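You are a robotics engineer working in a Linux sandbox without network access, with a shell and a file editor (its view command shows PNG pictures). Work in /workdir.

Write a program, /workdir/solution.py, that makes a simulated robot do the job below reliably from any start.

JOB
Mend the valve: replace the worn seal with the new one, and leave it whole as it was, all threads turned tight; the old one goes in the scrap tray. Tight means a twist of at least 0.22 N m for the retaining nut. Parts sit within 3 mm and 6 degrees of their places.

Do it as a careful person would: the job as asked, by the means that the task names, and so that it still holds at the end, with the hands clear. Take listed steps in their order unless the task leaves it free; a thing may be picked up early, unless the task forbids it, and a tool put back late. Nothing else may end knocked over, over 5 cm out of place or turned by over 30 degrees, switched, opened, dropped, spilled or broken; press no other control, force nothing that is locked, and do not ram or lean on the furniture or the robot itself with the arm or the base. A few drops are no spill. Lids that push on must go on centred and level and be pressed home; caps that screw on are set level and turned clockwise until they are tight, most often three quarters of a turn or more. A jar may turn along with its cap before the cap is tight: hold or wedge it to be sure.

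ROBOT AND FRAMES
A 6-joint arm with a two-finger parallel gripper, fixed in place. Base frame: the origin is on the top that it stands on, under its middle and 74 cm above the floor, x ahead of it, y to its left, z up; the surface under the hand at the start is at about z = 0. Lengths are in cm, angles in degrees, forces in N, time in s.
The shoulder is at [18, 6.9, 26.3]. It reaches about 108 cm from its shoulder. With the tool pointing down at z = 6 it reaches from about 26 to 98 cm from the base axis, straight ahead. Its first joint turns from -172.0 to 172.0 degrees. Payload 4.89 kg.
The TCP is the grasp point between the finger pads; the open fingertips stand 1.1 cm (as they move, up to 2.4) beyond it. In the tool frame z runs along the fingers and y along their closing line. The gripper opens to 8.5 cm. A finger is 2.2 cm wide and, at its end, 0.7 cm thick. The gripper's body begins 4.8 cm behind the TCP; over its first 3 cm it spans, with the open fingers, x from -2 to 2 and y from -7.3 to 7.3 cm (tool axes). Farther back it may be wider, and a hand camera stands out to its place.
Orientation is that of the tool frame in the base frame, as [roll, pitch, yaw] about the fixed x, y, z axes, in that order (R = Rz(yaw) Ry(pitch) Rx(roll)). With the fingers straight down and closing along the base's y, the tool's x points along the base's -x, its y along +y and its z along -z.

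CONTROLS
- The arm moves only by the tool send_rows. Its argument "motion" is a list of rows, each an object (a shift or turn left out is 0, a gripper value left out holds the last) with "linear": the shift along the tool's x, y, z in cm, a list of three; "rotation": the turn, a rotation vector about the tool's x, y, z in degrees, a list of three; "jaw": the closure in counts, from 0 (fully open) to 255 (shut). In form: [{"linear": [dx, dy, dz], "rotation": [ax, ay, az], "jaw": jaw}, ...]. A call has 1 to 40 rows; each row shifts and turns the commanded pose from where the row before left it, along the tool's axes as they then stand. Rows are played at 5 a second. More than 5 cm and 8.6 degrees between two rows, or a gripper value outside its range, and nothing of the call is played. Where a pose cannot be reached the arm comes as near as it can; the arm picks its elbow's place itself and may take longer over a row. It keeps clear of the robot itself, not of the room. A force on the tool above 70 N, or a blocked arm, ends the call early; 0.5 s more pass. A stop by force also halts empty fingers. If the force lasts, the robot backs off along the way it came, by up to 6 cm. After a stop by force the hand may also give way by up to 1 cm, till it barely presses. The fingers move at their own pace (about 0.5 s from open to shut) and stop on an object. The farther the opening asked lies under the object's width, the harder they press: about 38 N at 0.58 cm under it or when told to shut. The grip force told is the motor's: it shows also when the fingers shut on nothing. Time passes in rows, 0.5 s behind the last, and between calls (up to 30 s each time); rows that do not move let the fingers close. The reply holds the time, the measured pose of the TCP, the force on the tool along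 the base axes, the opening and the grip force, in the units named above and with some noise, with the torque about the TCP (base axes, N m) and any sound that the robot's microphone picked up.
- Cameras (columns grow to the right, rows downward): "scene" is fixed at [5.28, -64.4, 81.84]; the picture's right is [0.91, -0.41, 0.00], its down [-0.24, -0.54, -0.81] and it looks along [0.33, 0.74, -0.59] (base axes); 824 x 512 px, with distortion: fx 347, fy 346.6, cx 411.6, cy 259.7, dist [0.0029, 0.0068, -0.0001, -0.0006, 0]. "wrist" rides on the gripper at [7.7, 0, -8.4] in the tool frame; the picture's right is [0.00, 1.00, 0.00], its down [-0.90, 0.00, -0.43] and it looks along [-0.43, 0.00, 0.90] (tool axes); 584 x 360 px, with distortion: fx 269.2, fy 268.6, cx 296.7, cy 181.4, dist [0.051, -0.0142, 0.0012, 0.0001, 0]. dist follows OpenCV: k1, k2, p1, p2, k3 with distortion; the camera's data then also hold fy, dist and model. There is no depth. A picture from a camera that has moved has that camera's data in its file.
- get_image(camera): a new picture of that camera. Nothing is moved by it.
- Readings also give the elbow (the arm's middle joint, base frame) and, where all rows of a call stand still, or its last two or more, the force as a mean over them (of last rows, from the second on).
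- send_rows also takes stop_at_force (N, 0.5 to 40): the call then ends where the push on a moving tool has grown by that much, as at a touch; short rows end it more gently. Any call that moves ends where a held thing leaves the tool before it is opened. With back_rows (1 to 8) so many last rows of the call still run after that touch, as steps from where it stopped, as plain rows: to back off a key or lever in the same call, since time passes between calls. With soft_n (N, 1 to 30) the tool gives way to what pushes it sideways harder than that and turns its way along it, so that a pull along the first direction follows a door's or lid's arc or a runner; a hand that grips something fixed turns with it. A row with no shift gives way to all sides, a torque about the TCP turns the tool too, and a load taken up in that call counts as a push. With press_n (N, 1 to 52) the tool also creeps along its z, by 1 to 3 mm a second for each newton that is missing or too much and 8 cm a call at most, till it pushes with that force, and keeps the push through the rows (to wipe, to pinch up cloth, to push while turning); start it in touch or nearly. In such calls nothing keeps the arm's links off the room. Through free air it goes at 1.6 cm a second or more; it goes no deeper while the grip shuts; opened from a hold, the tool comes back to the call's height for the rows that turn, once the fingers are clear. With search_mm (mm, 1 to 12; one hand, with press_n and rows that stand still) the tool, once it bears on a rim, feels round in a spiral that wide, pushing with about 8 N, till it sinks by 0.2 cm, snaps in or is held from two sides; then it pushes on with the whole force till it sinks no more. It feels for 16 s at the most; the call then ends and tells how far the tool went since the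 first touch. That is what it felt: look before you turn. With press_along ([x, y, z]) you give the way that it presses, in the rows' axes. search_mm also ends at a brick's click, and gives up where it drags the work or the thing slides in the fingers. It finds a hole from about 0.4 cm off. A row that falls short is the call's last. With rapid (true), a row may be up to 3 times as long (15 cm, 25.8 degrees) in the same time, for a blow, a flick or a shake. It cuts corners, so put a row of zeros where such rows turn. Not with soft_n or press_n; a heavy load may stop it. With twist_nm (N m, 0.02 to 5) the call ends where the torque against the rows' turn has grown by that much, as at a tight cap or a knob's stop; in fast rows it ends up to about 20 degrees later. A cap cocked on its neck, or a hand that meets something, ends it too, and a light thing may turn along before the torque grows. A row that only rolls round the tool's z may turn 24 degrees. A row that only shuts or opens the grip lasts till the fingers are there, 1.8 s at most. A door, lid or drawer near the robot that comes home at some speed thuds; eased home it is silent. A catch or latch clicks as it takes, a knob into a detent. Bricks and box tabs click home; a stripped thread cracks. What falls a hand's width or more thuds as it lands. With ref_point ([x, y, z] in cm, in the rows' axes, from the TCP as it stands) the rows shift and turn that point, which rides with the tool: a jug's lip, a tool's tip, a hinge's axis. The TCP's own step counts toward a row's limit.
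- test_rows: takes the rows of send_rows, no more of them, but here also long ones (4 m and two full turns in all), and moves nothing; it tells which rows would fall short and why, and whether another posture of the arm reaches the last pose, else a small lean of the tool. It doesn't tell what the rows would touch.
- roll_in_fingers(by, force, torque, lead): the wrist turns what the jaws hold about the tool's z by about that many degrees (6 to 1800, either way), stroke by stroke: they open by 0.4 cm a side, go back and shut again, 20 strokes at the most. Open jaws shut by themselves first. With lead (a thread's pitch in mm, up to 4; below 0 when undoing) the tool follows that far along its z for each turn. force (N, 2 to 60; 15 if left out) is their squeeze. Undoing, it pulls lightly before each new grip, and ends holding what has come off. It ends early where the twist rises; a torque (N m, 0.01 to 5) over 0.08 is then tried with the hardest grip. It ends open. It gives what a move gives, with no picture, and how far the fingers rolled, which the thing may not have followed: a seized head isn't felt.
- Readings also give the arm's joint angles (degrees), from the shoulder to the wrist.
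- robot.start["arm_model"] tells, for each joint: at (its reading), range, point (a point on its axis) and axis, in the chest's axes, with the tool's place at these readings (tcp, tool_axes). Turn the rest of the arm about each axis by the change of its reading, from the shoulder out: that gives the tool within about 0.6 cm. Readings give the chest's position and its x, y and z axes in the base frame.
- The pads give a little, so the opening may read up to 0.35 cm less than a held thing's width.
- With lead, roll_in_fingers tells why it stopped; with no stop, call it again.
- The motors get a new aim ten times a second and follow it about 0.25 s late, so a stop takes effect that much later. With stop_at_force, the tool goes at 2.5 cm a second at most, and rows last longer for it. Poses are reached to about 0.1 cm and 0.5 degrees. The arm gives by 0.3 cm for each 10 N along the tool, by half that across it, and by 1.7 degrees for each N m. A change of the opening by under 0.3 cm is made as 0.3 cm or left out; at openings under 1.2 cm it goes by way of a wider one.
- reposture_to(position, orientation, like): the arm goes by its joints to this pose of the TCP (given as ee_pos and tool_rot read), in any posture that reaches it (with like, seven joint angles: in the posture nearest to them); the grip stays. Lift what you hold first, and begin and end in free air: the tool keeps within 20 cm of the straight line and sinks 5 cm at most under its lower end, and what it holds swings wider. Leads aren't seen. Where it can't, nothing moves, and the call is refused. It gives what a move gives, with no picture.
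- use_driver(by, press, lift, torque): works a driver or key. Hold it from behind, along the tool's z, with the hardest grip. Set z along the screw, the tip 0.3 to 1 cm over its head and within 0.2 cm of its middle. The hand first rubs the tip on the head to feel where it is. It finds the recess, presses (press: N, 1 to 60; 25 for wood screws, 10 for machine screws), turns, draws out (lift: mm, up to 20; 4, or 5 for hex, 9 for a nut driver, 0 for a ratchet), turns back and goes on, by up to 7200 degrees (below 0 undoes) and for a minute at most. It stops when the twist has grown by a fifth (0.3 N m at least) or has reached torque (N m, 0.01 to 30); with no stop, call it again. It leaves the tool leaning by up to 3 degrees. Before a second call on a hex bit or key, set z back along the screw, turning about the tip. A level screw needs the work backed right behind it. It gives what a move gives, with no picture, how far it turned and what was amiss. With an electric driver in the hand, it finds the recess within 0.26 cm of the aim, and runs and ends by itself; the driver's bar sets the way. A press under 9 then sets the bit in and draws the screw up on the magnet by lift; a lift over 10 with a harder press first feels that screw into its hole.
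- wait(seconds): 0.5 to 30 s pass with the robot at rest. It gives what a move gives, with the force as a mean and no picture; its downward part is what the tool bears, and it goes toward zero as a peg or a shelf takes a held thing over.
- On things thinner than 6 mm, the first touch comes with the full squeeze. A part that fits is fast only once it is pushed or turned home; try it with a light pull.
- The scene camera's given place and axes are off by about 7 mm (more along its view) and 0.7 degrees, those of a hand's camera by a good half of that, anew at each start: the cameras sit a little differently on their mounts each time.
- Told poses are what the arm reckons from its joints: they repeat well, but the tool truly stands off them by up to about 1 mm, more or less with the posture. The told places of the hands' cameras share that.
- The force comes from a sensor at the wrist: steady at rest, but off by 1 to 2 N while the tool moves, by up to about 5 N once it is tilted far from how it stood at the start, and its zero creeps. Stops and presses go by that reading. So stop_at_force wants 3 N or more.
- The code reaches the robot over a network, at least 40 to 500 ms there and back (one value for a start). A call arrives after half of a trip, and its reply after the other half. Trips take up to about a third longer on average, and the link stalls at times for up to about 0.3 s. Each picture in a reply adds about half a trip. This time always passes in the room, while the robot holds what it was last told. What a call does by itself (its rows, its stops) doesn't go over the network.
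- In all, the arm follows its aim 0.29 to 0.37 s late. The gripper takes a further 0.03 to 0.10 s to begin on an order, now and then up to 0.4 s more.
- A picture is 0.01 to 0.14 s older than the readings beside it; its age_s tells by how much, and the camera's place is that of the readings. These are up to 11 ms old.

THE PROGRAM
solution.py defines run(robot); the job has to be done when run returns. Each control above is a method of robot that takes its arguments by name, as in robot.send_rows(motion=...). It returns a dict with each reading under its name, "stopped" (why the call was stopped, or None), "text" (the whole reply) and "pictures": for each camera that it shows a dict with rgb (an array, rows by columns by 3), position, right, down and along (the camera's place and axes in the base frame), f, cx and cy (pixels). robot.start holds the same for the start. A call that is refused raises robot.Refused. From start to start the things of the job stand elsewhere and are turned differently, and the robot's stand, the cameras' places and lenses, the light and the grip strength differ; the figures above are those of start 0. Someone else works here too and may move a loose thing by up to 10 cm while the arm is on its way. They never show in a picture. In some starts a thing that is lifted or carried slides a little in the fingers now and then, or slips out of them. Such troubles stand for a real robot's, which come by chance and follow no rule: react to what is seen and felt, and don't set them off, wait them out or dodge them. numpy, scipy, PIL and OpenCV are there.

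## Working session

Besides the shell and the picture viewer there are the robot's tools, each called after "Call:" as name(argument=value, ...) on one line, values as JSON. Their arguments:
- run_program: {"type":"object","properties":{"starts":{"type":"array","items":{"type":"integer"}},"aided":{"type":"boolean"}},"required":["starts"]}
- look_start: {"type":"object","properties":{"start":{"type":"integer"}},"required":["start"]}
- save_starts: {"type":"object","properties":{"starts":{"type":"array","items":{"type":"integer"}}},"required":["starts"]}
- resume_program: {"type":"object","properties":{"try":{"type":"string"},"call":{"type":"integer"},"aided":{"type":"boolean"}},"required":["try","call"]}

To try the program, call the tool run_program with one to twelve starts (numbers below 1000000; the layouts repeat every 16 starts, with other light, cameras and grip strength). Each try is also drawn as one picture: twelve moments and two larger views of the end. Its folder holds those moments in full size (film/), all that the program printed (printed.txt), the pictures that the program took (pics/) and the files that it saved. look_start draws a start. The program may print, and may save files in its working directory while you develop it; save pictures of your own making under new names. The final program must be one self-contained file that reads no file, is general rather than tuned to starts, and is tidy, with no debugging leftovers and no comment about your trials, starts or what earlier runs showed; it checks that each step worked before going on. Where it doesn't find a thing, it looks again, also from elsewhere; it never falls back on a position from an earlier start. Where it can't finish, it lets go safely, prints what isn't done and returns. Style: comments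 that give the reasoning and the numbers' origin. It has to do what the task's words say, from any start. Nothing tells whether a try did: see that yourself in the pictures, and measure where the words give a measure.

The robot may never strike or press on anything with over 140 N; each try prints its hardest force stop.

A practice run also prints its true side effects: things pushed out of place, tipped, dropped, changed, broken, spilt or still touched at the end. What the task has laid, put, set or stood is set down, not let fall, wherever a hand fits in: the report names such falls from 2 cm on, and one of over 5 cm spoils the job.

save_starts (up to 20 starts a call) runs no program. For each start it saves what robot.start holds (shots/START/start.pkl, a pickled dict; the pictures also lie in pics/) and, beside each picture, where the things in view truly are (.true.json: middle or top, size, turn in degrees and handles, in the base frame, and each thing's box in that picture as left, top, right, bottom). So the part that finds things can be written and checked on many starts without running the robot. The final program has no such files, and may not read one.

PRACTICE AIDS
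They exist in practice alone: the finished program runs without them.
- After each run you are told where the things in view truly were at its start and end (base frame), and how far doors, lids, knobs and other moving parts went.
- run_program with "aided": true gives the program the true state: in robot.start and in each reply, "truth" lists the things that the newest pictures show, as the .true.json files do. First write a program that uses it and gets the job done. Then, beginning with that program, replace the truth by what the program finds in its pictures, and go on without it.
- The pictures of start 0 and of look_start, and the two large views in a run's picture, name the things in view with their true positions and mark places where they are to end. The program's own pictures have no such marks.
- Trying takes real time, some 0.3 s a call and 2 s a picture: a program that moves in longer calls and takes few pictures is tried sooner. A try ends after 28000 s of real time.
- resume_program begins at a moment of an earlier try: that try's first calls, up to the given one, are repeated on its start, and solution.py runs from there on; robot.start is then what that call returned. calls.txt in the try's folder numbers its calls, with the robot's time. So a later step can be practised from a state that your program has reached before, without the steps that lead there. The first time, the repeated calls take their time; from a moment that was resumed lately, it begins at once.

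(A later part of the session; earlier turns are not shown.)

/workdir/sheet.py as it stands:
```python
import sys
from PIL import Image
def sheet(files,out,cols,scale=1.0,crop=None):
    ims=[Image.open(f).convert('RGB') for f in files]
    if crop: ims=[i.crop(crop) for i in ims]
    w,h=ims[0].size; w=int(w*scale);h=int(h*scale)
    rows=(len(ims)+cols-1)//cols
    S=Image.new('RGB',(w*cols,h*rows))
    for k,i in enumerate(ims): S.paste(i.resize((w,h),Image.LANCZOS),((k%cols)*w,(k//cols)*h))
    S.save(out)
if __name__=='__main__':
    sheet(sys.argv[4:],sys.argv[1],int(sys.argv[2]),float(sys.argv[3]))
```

View /workdir/v/sc0.png

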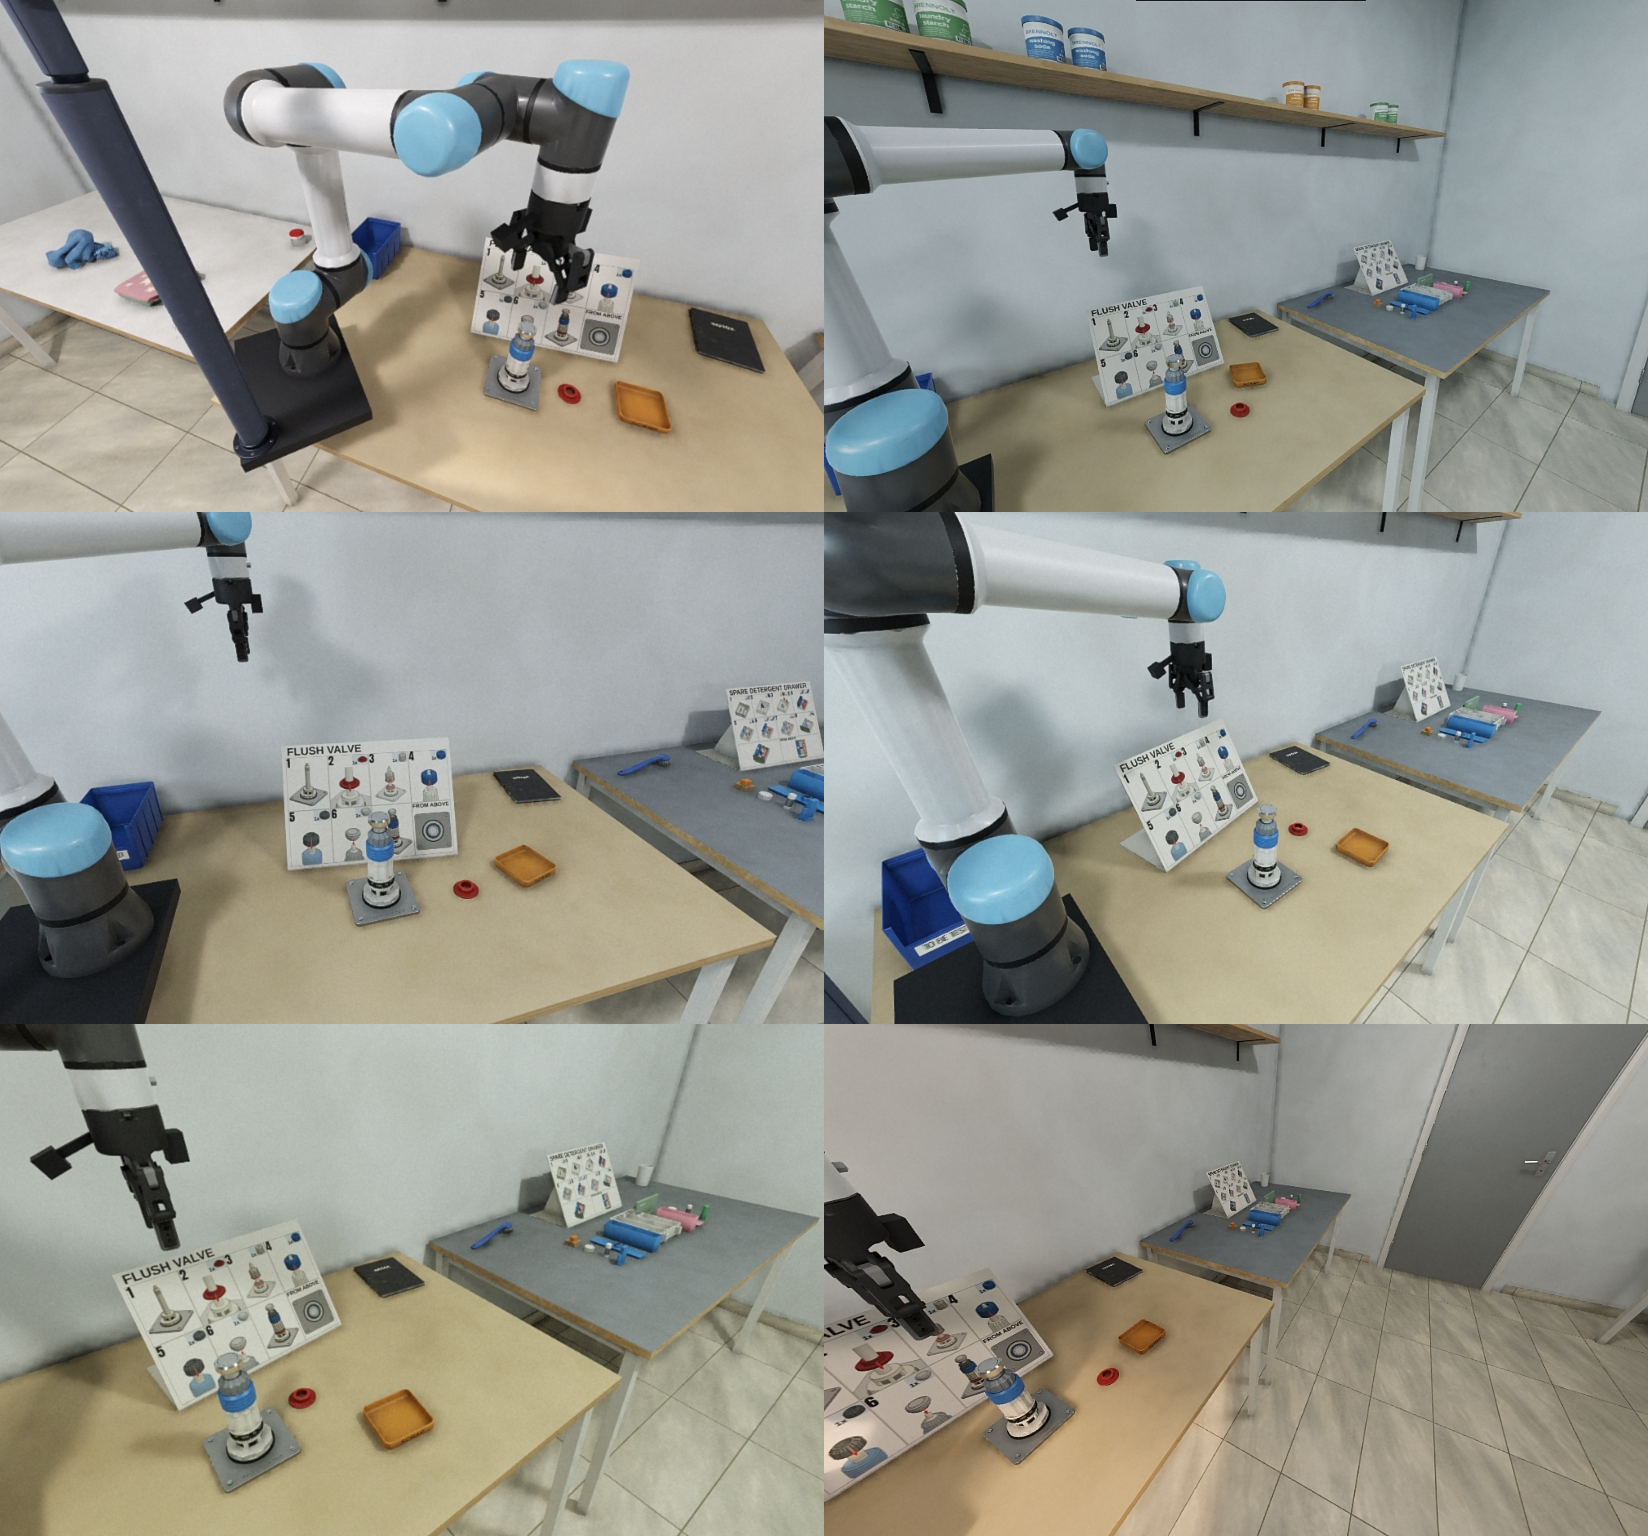

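View /workdir/v/sc1.png

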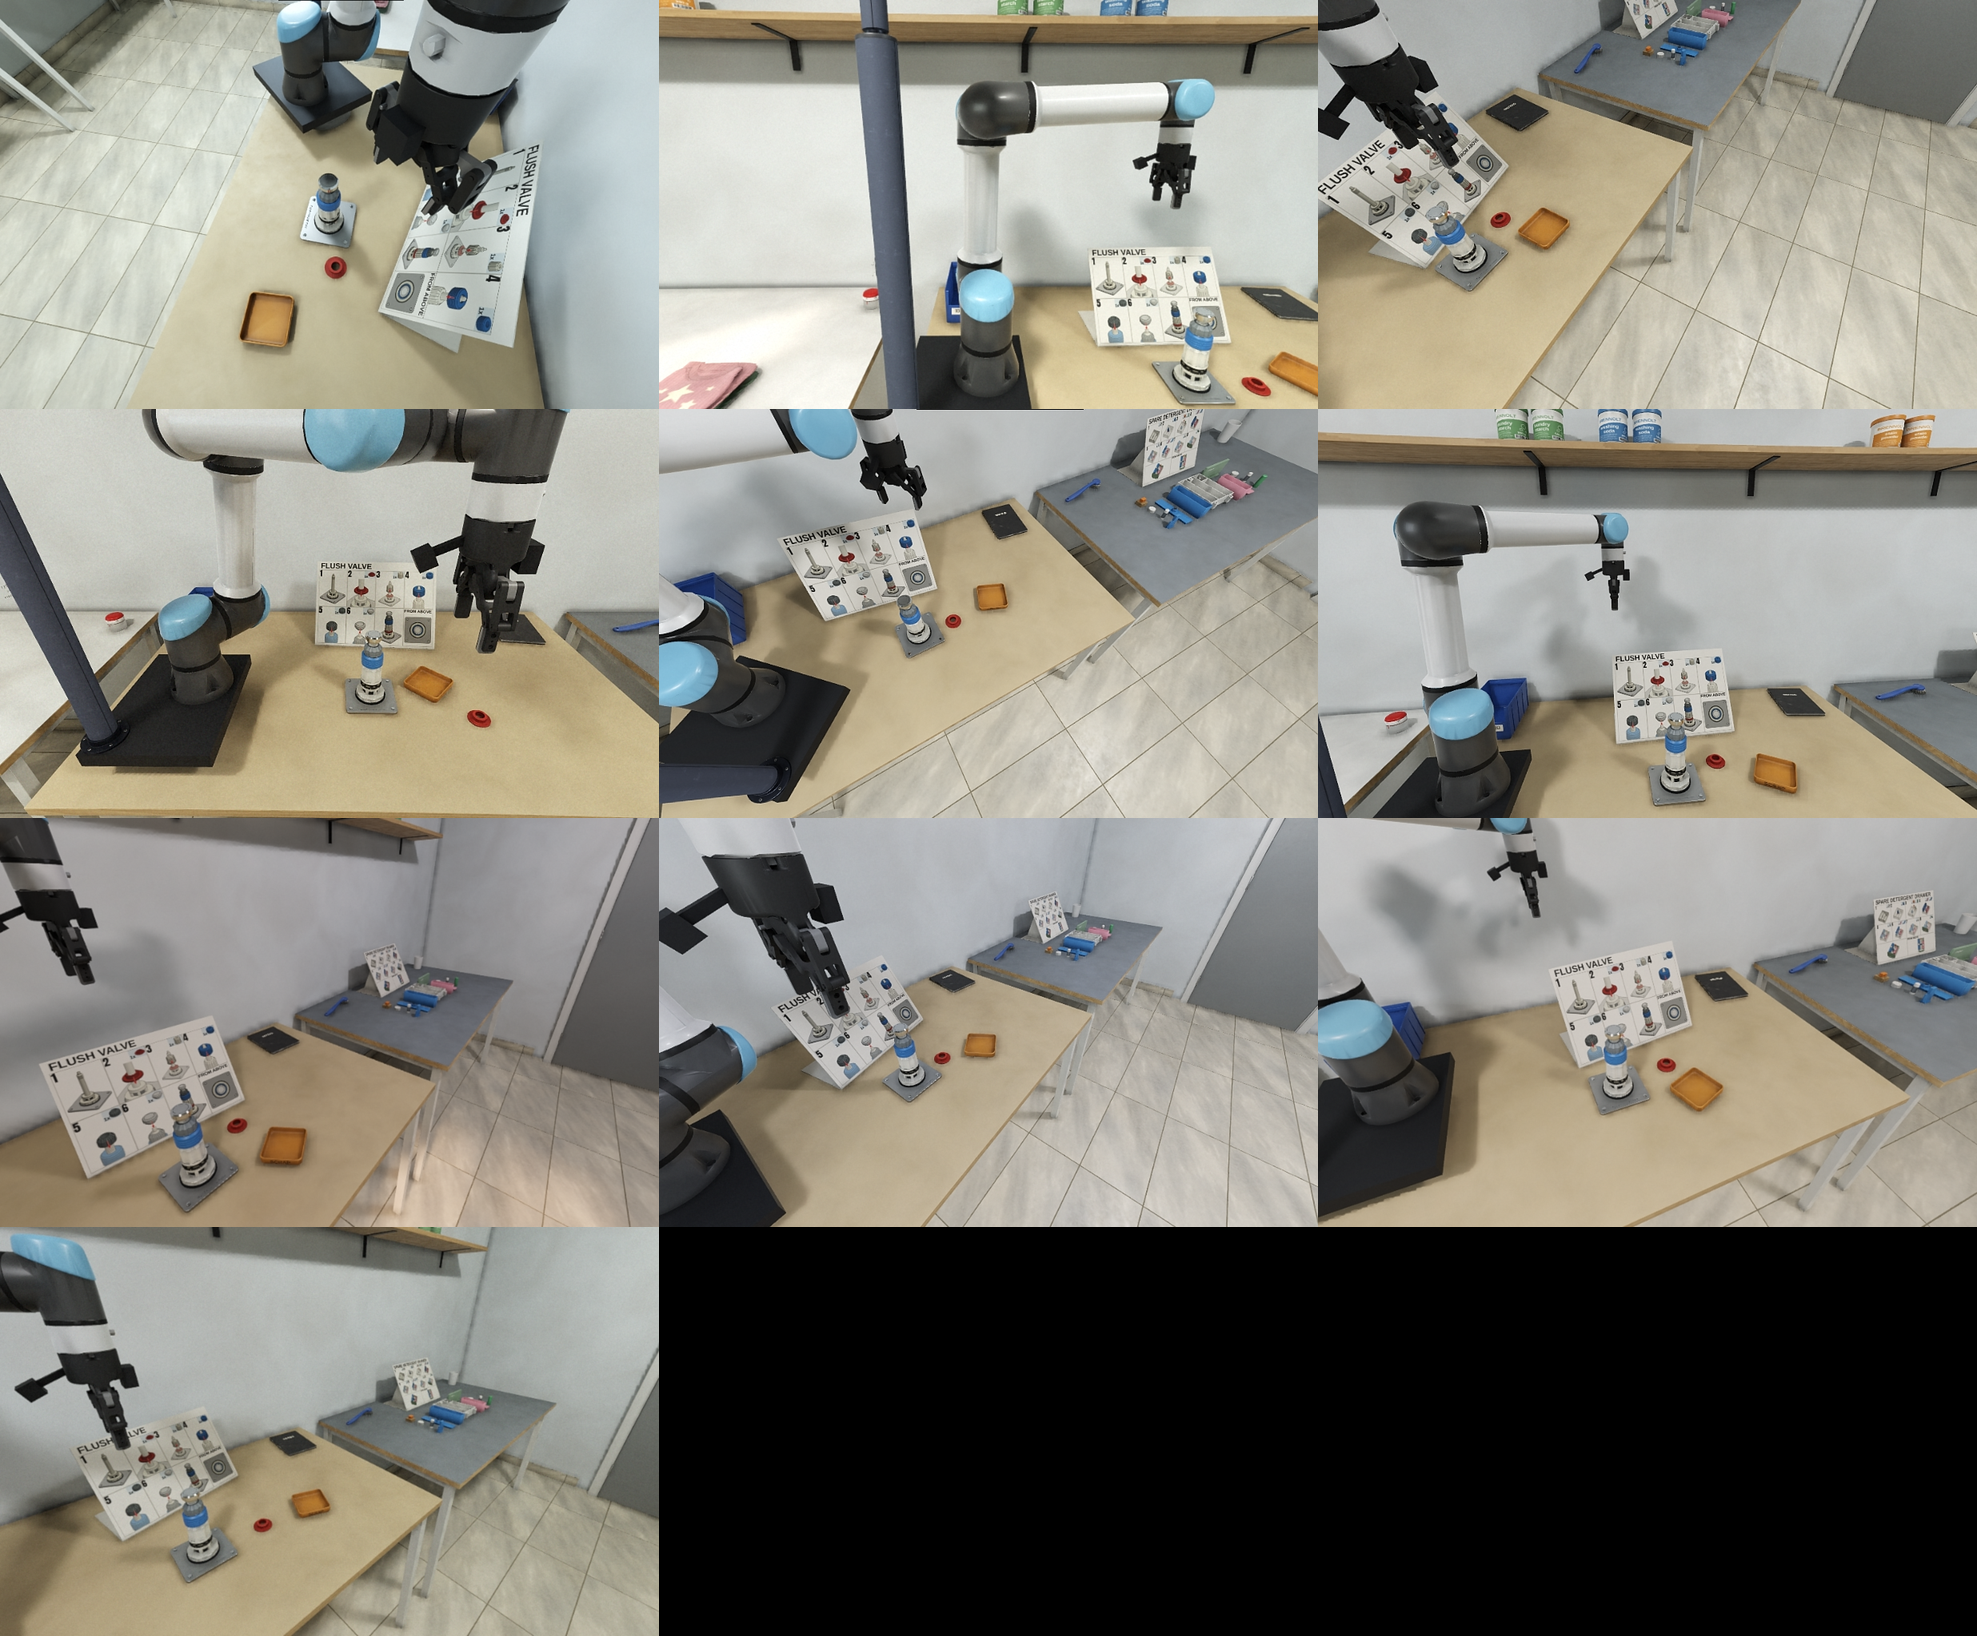

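View /workdir/v/wr.png

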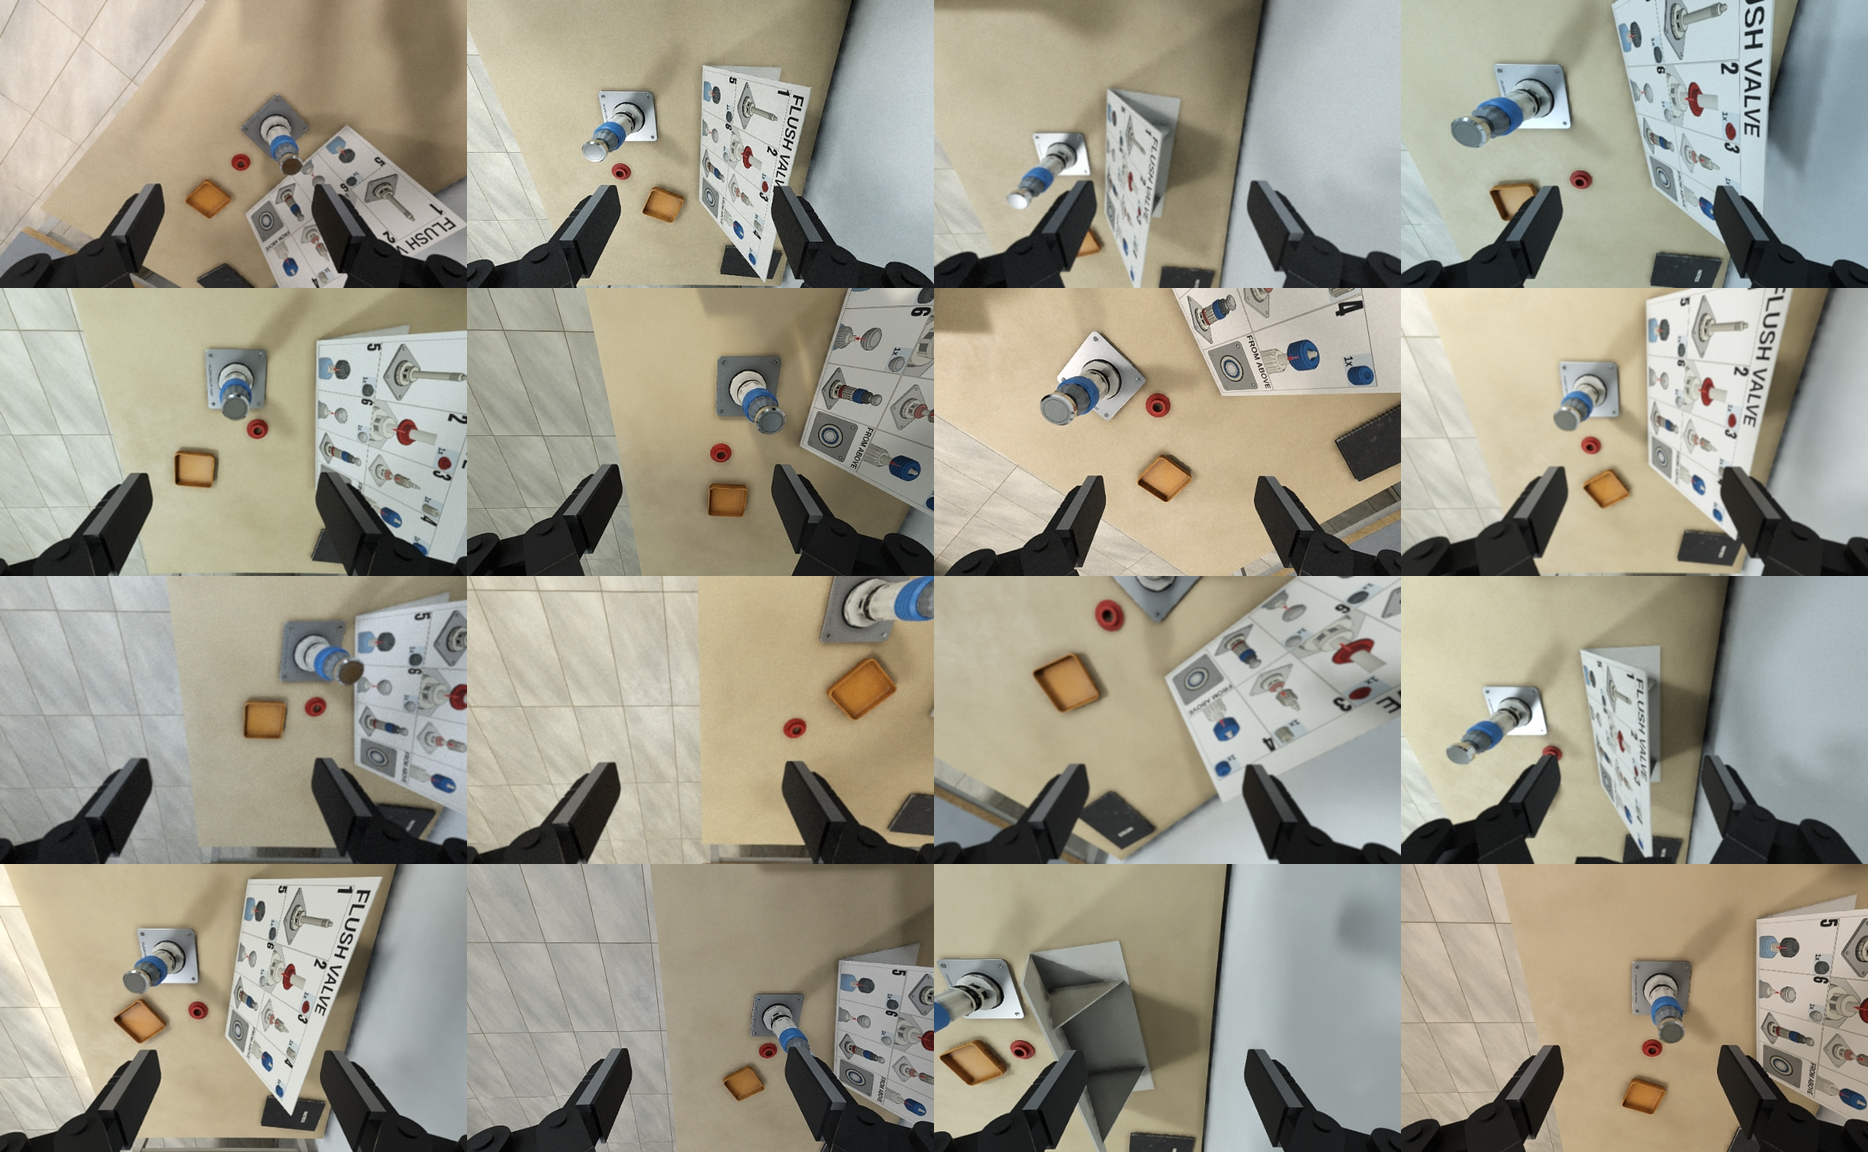

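```bash
cd /workdir; cat > lib0.py <<'E'
import numpy as np, cv2, pickle
from scipy.spatial.transform import Rotation as Rot
def rot(rpy): return Rot.from_euler('xyz',rpy,degrees=True).as_matrix()
def down(yaw): return Rot.from_euler('z',yaw,degrees=True).as_matrix()@np.diag([-1.,1,-1])
class Arm:
    def __init__(s,robot):
        s.r=robot; s.last=robot.start; s.p=np.array(robot.start['ee_pos'],float); s.R=rot(robot.start['tool_rot'])
    def sync(s):
        s.p=np.array(s.last['ee_pos'],float); s.R=rot(s.last['tool_rot'])
    def rows(s,p,R,step=4.0,ang=8.0):
        p=np.array(p,float)
        rv=Rot.from_matrix(s.R.T@R).as_rotvec()
        n=int(max(1,np.ceil(np.linalg.norm(p-s.p)/step),np.ceil(np.degrees(np.linalg.norm(rv))/ang)))
        out=[];Rc=s.R
        for i in range(n):
            out.append({'linear':(Rc.T@(p-s.p)/n).tolist(),'rotation':np.degrees(rv/n).tolist()})
            Rc=Rc@Rot.from_rotvec(rv/n).as_matrix()
        return out
    def go(s,p,R=None,step=4.0,ang=8.0,jaw=None,hold=0,**kw):
        R=s.R if R is None else R
        rows=s.rows(p,R,step,ang)+[{} for _ in range(hold)]
        rows=[dict(r) if r else {'linear':[0,0,0]} for r in rows]
        if jaw is not None: rows[0]['jaw']=jaw
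        for i in range(0,len(rows),40):
            s.last=s.r.send_rows(motion=rows[i:i+40],**kw)
            if s.last['stopped']: break
        s.p=np.array(p,float); s.R=R
        if s.last['stopped']: s.sync()
        return s.last
    def jaw(s,j,n=3):
        s.last=s.r.send_rows(motion=[{'jaw':j}]+[{'linear':[0,0,0]}]*n); return s.last
def show(tag,r):
    print('##',tag,'|',' ; '.join(l for l in r['text'].split('\n') if not l.startswith(('chest','elbow'))),'| stopped:',r['stopped'])
CAM=np.array([7.7,0,-8.4]); ALONG=np.array([-0.43,0,0.90]);ALONG/=np.linalg.norm(ALONG)
def view(target,az,el,dist):
    """camera looks at target along direction azimuth az, el below the horizon"""
    R=down(az)
    pitch=(90-el)-np.degrees(np.arctan2(0.43,0.9))
    R=R@Rot.from_euler('y',-pitch,degrees=True).as_matrix()
    c=np.array(target)-R@ALONG*dist
    return c-R@CAM,R
E
cat > body.py <<'E'
def run(robot):
    a=Arm(robot)
    T={t['name']:t for t in robot.start['truth']} if isinstance(robot.start['truth'],list) else robot.start['truth']
    print(robot.start['truth'])
    V=np.array([50,-3.2,0.])
    p,R=view([50,21,13],85,35,36); p=p+[0,0,6]
    print(p)
    show('a',a.go([p[0],p[1],40],R))
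    show('a',a.go(p,R))
    print(a.last.keys(),a.last['pictures'].keys())
    r=robot.get_image(camera='wrist'); print(r.keys(), r['text'])
    for x in (42,60):
        p,R=view([x,22,15],88,40,24); print(p)
        show('b',a.go(p+[0,0,4],R)); robot.get_image(camera='wrist')
    show('up',a.go([40,-20,42],down(60)))
    for z,d in((12,28),(18,20),(7,20)):
        p,R=view(V+[0,0,z],70,25,d);print(p)
        show('c',a.go(p+[0,0,1.0],R)); robot.get_image(camera='wrist')
E
cat lib0.py body.py > solution.py
```

```text
(no output)
```

Call:
run_program(starts=[4], aided=true)

```text
start 4: the program ran to its end; ended at 22 s after 14 calls; force stops 0; side effects: none; picture: runs/002_start4/film.png
truly, at the start (base frame, cm): new seal middle [62.9, 2.4, 0.8], turned -66.0 degrees; piston middle [50.0, -3.2, 9.2], turned 0.0 degrees; float middle [50.0, -3.2, 13.6], turned 0.0 degrees; retaining nut middle [50.0, -3.2, 16.7], turned 0.0 degrees; flush button middle [50.0, -3.2, 20.0], turned 0.0 degrees; worn seal middle [50.0, -3.2, 5.8], turned 0.0 degrees; valve scrap top [75.2, -15.3, 0.4], turned -7.0 degrees
truly, at the end (base frame, cm): new seal middle [62.9, 2.4, 0.8], turned -66.0 degrees; piston middle [50.0, -3.2, 9.2], turned 0.0 degrees; float middle [50.0, -3.2, 13.6], turned 0.0 degrees; retaining nut middle [50.0, -3.2, 16.7], turned 0.0 degrees; flush button middle [50.0, -3.2, 20.0], turned 0.0 degrees; worn seal middle [50.0, -3.2, 5.8], turned 0.0 degrees; valve scrap top [75.2, -15.3, 0.4], turned -7.0 degrees; scrap tray middle [75.2, -15.3, 1.1], turned -7.0 degrees; leaflet middle [60.8, 27.2, 13.3], turned 8.0 degrees
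pped: None
dict_keys(['stopped', 'text', 'clock', 'ee_pos', 'tool_rot', 'contact_force', 'ft_torque', 'grip_width', 'grip_force', 'joint angles', 'elbow', "joints allow a turn about the tool's z of", 'chest position', 'chest axes', 'truth', 'pictures']) dict_keys([])
dict_keys(['stopped', 'text', 'taken', 'truth', 'pictures']) taken
[41.72436895 14.10695954 25.96951312]
## b | clock: 7.4 ; ee_pos: [41.68, 14.1, 29.95] ; tool_rot: [-180.0, 24.6, -92.0] ; contact_force: [-0.9, 0.3, -0.4] ; ft_torque: [0.02, -0.11, -0.04] ; grip_width: 8.52 ; grip_force: 0.0 ; joint angles: [-15.6, -19.0, 0.0, 129.1, 104.0, 66.2, -104.9] ; joints allow a turn about the tool's z of: [280.0, -70.0] | stopped: None
[59.72436895 14.10695954 25.96951312]
## b | clock: 10.2 ; ee_pos: [59.71, 14.1, 29.94] ; tool_rot: [179.8, 24.6, -92.1] ; contact_force: [-1.2, 0.3, -0.6] ; ft_torque: [0.0, -0.15, -0.06] ; grip_width: 8.52 ; grip_force: 0.0 ; joint angles: [-10.2, 8.1, 0.0, 105.6, 109.8, 65.7, -99.0] ; joints allow a turn about the tool's z of: [270.0, -70.0] | stopped: None
## up | clock: 14.3 ; ee_pos: [40.0, -19.97, 42.05] ; tool_rot: [-179.9, 0.3, -120.3] ; contact_force: [0.0, 0.5, -0.5] ; ft_torque: [-0.04, 0.0, 0.0] ; grip_width: 8.52 ; grip_force: 0.0 ; joint angles: [-50.5, -16.6, 0.0, 107.8, 91.1, 89.7, -110.2] ; joints allow a turn about the tool's z of: [280.0, -60.0] | stopped: None
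[ 45.17987971 -16.44317166  22.24209465]
## c | clock: 16.7 ; ee_pos: [45.14, -16.41, 23.24] ; tool_rot: [179.7, 39.6, -110.3] ; contact_force: [-2.0, 1.3, -0.2] ; ft_torque: [-0.09, -0.21, -0.17] ; grip_width: 8.52 ; grip_force: 0.1 ; joint angles: [-59.4, 3.6, 0.0, 120.8, 96.7, 60.5, -136.6] ; joints allow a turn about the tool's z of: [310.0, -30.0] | stopped: None
[47.65968386 -9.62996574 24.86114856]
## c | clock: 19.0 ; ee_pos: [47.59, -9.68, 25.84] ; tool_rot: [179.8, 39.4, -110.3] ; contact_force: [-1.8, 1.1, -0.7] ; ft_torque: [-0.03, -0.21, -0.18] ; grip_width: 8.52 ; grip_force: 0.0 ; joint angles: [-51.5, -1.6, 0.0, 122.8, 98.0, 57.2, -128.1] ; joints allow a turn about the tool's z of: [300.0, -40.0] | stopped: None
[47.65968386 -9.62996574 13.86114856]
## c | clock: 21.4 ; ee_pos: [47.61, -9.58, 14.83] ; tool_rot: [179.7, 39.6, -110.3] ; contact_force: [-1.7, 1.2, -0.4] ; ft_torque: [-0.07, -0.17, -0.14] ; grip_width: 8.52 ; grip_force: 0.1 ; joint angles: [-51.4, 10.7, 0.0, 130.7, 117.9, 57.1, -128.2] ; joints allow a turn about the tool's z of: [300.0, -40.0] | stopped: None
```

```bash
cd /workdir; ls runs/002_start4 runs/002_start4/pics; head -c 1500 runs/002_start4/printed.txt; cat runs/002_start4/calls.txt | cut -c1-150; f=$(ls runs/002_start4/pics/*wrist.png); python3 sheet.py v/a.png 2 1.6 $(echo "$f" | tail -6)
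```

```text
runs/002_start4:
calls.txt
film
film.png
pics
printed.txt
solution.py

runs/002_start4/pics:
000_scene.json
000_scene.png
000_wrist.json
000_wrist.png
003_wrist.json
003_wrist.png
006_wrist.json
006_wrist.png
009_wrist.json
009_wrist.png
013_wrist.json
013_wrist.png
015_wrist.json
015_wrist.png
017_wrist.json
017_wrist.png
[{'name': 'new seal', 'centre': [62.9, 2.4, 0.8], 'size': [5.8, 5.8, 1.6], 'yaw': -66.0, 'tilt': 0, 'foot_top_z': [0.0, 1.6]}, {'name': 'piston', 'centre': [50.0, -3.2, 9.2], 'size': [5.8, 5.8, 5.2], 'yaw': 0.0, 'tilt': 0, 'foot_top_z': [6.6, 11.8]}, {'name': 'float', 'centre': [50.0, -3.2, 13.6], 'size': [5.8, 5.8, 3.6], 'yaw': 0.0, 'tilt': 0, 'foot_top_z': [11.8, 15.4]}, {'name': 'retaining nut', 'centre': [50.0, -3.2, 16.7], 'size': [4.8, 4.8, 2.7], 'yaw': 0.0, 'tilt': 0, 'foot_top_z': [15.4, 18.1]}, {'name': 'flush button', 'centre': [50.0, -3.2, 20.0], 'size': [4.4, 4.4, 2.5], 'yaw': 0.0, 'tilt': 0, 'foot_top_z': [18.8, 21.3]}, {'name': 'worn seal', 'centre': [50.0, -3.2, 5.8], 'size': [5.8, 5.8, 1.6], 'yaw': 0.0, 'tilt': 0, 'foot_top_z': [5.0, 6.6]}, {'name': 'valve scrap', 'top': [75.2, -15.3, 0.4], 'size': [10.4, 10.4], 'yaw': -7.0}]
[48.37422479  2.41730437 36.12234492]
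## a | clock: 3.3 ; ee_pos: [48.35, 2.45, 40.04] ; tool_rot: [-179.9, 29.4, -95.2] ; contact_force: [-1.4, 0.2, -0.3] ; ft_torque: [0.02, -0.15, -0.09] ; grip_width: 8.52 ; grip_force: 0.1 ; joint angles: [-31.3, -11.6, 0.0, 108.1, 82.7, 63.8, -119.3] ; joints allow a turn about the tool's z of: [290.0, -50.0] | stopped: None
## a | clock: 4.7 ; ee_pos: [48.33, 2.46, 36.14] ; tool_rot: [-179.9, 29.5, -95.3] ; contact_force: [-0.9, 0.3, 0.0] ; ft_torque: [-0.01, -0.11, -0.03] ; grip_width: 8.52 ; grip_force: 0.1 ; joint angles: [-31.4, -10.7, 0.0, 113.2, 88.6, 63.7, -119.3] ; joints allow a turn about 1 3.3 s send_rows
2 4.7 s send_rows
3 5.2 s get_image
4 7.4 s send_rows
5 7.8 s get_image
6 10.2 s send_rows
7 10.7 s get_image
8 14.3 s send_rows
9 16.7 s send_rows
10 17.2 s get_image
11 19.0 s send_rows
12 19.4 s get_image
13 21.4 s send_rows
14 21.9 s get_image
```

View /workdir/v/a.png

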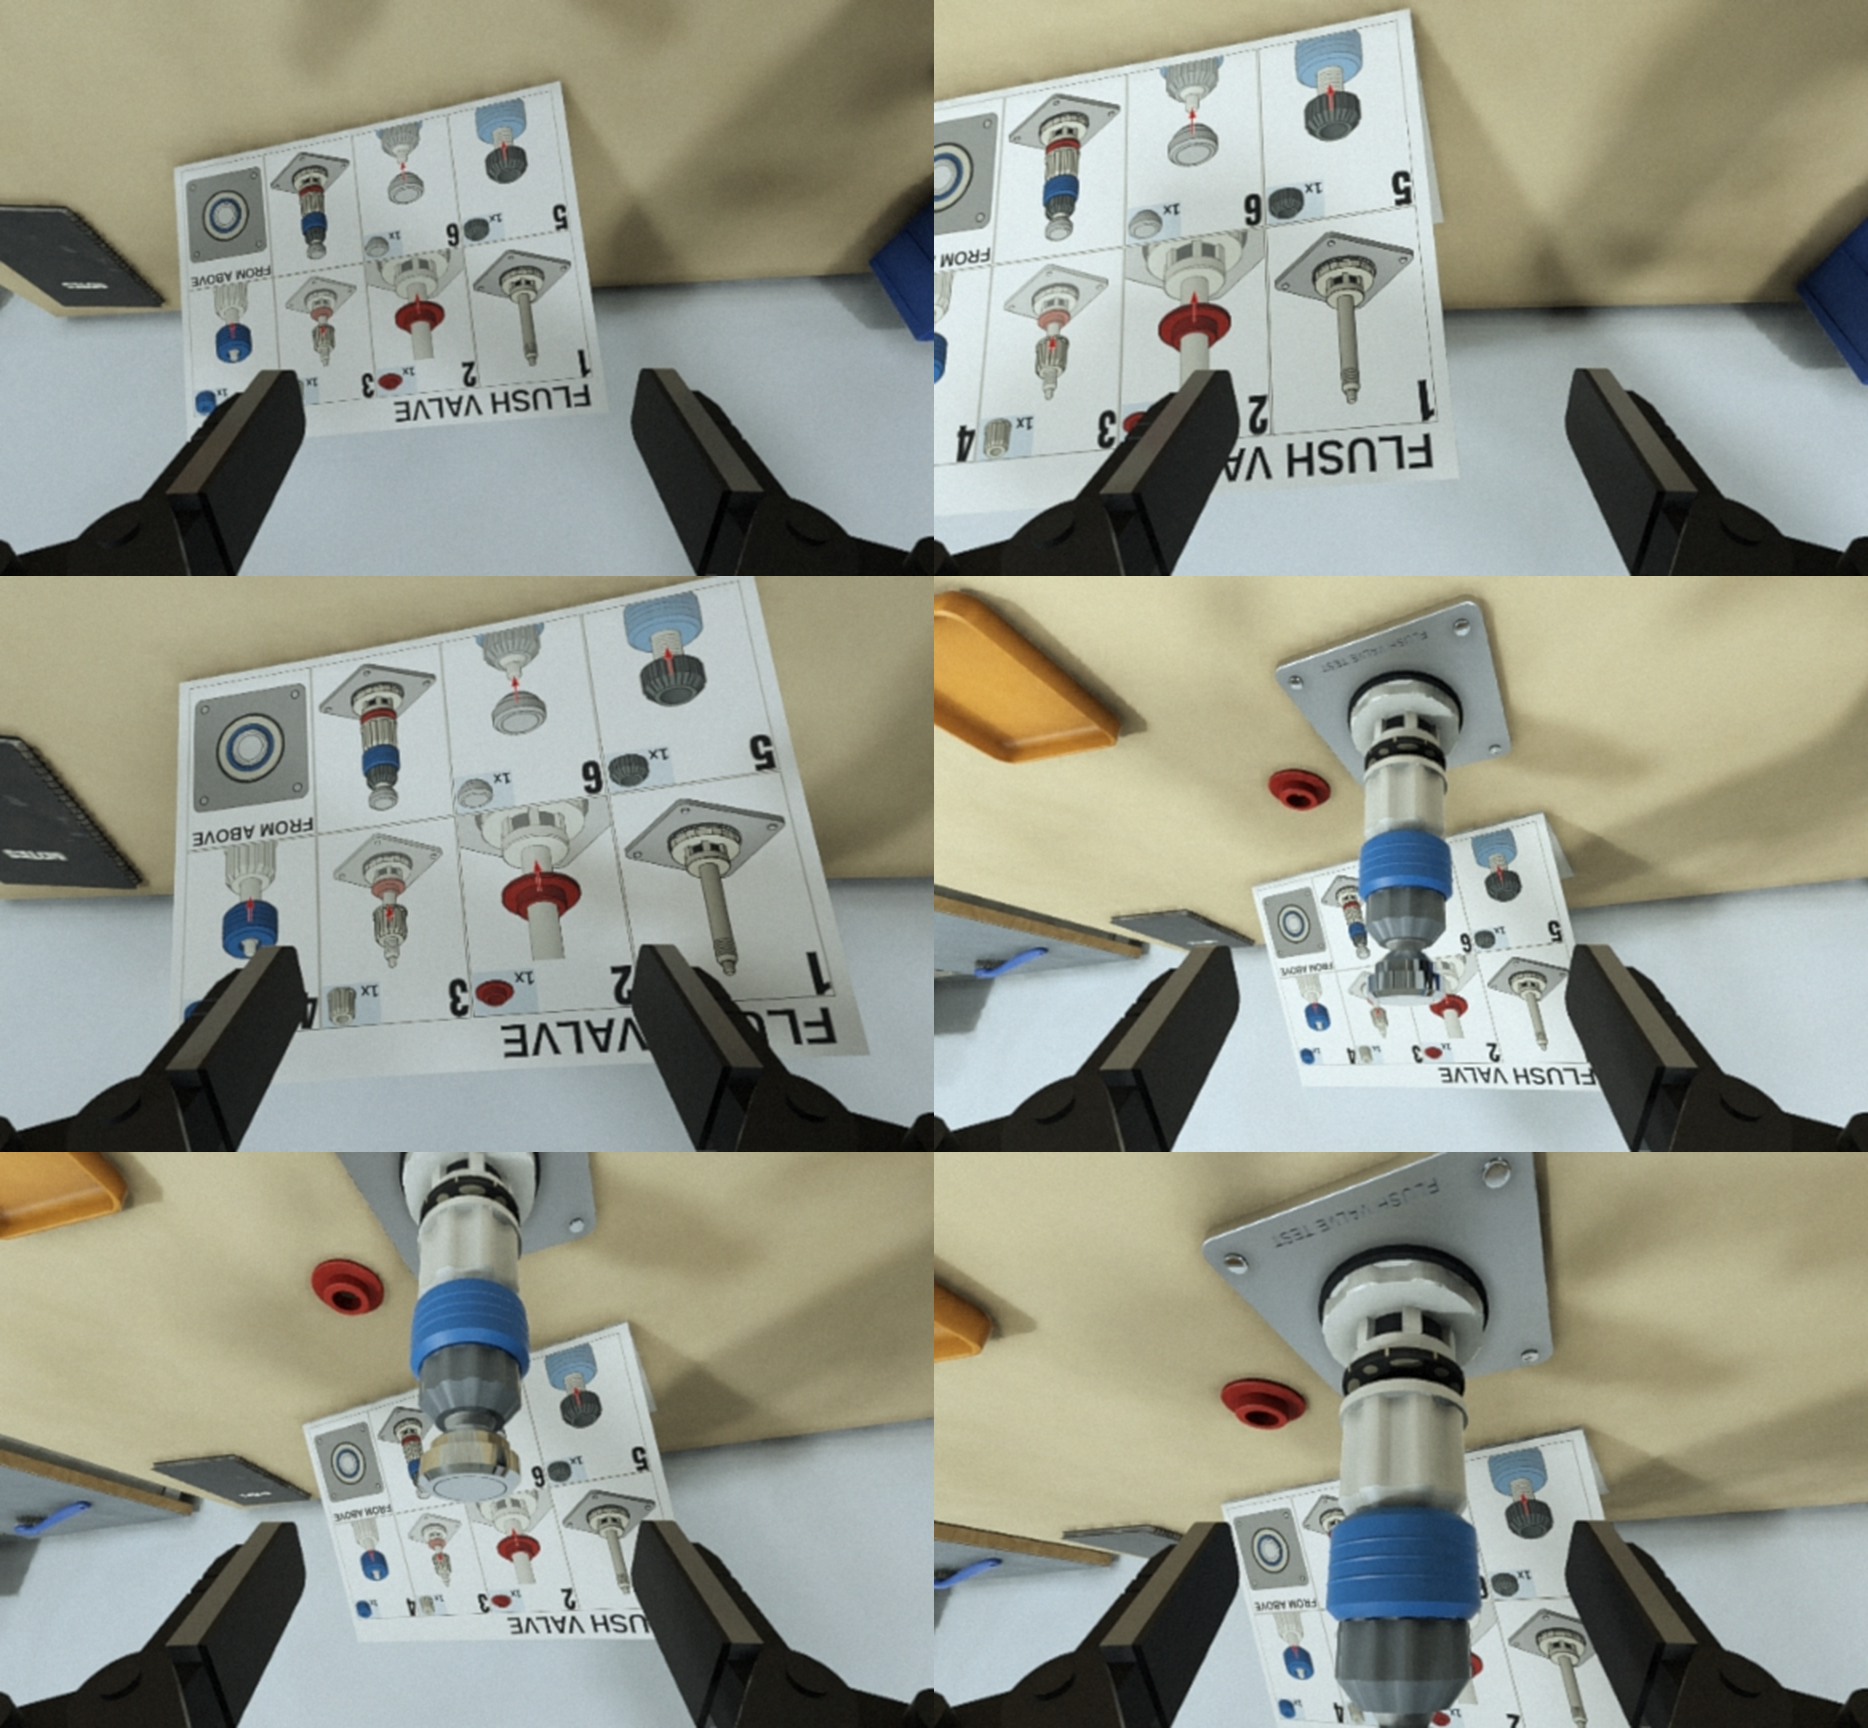

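```bash
cd /workdir; python3 -c "
from PIL import Image
a=Image.open('runs/002_start4/pics/009_wrist.png').rotate(180).crop((40,50,490,360)).resize((1575,1085),Image.LANCZOS); a.save('v/a.png')
a=Image.open('runs/002_start4/pics/017_wrist.png').rotate(180).crop((170,0,430,360)).resize((780,1080),Image.LANCZOS)
b=Image.open('runs/002_start4/pics/015_wrist.png').rotate(180).crop((200,120,400,360)).resize((900,1080),Image.LANCZOS)
S=Image.new('RGB',(1680,1080));S.paste(a,(0,0));S.paste(b,(780,0));S.save('v/b.png')
"
```

```text
(no output)
```

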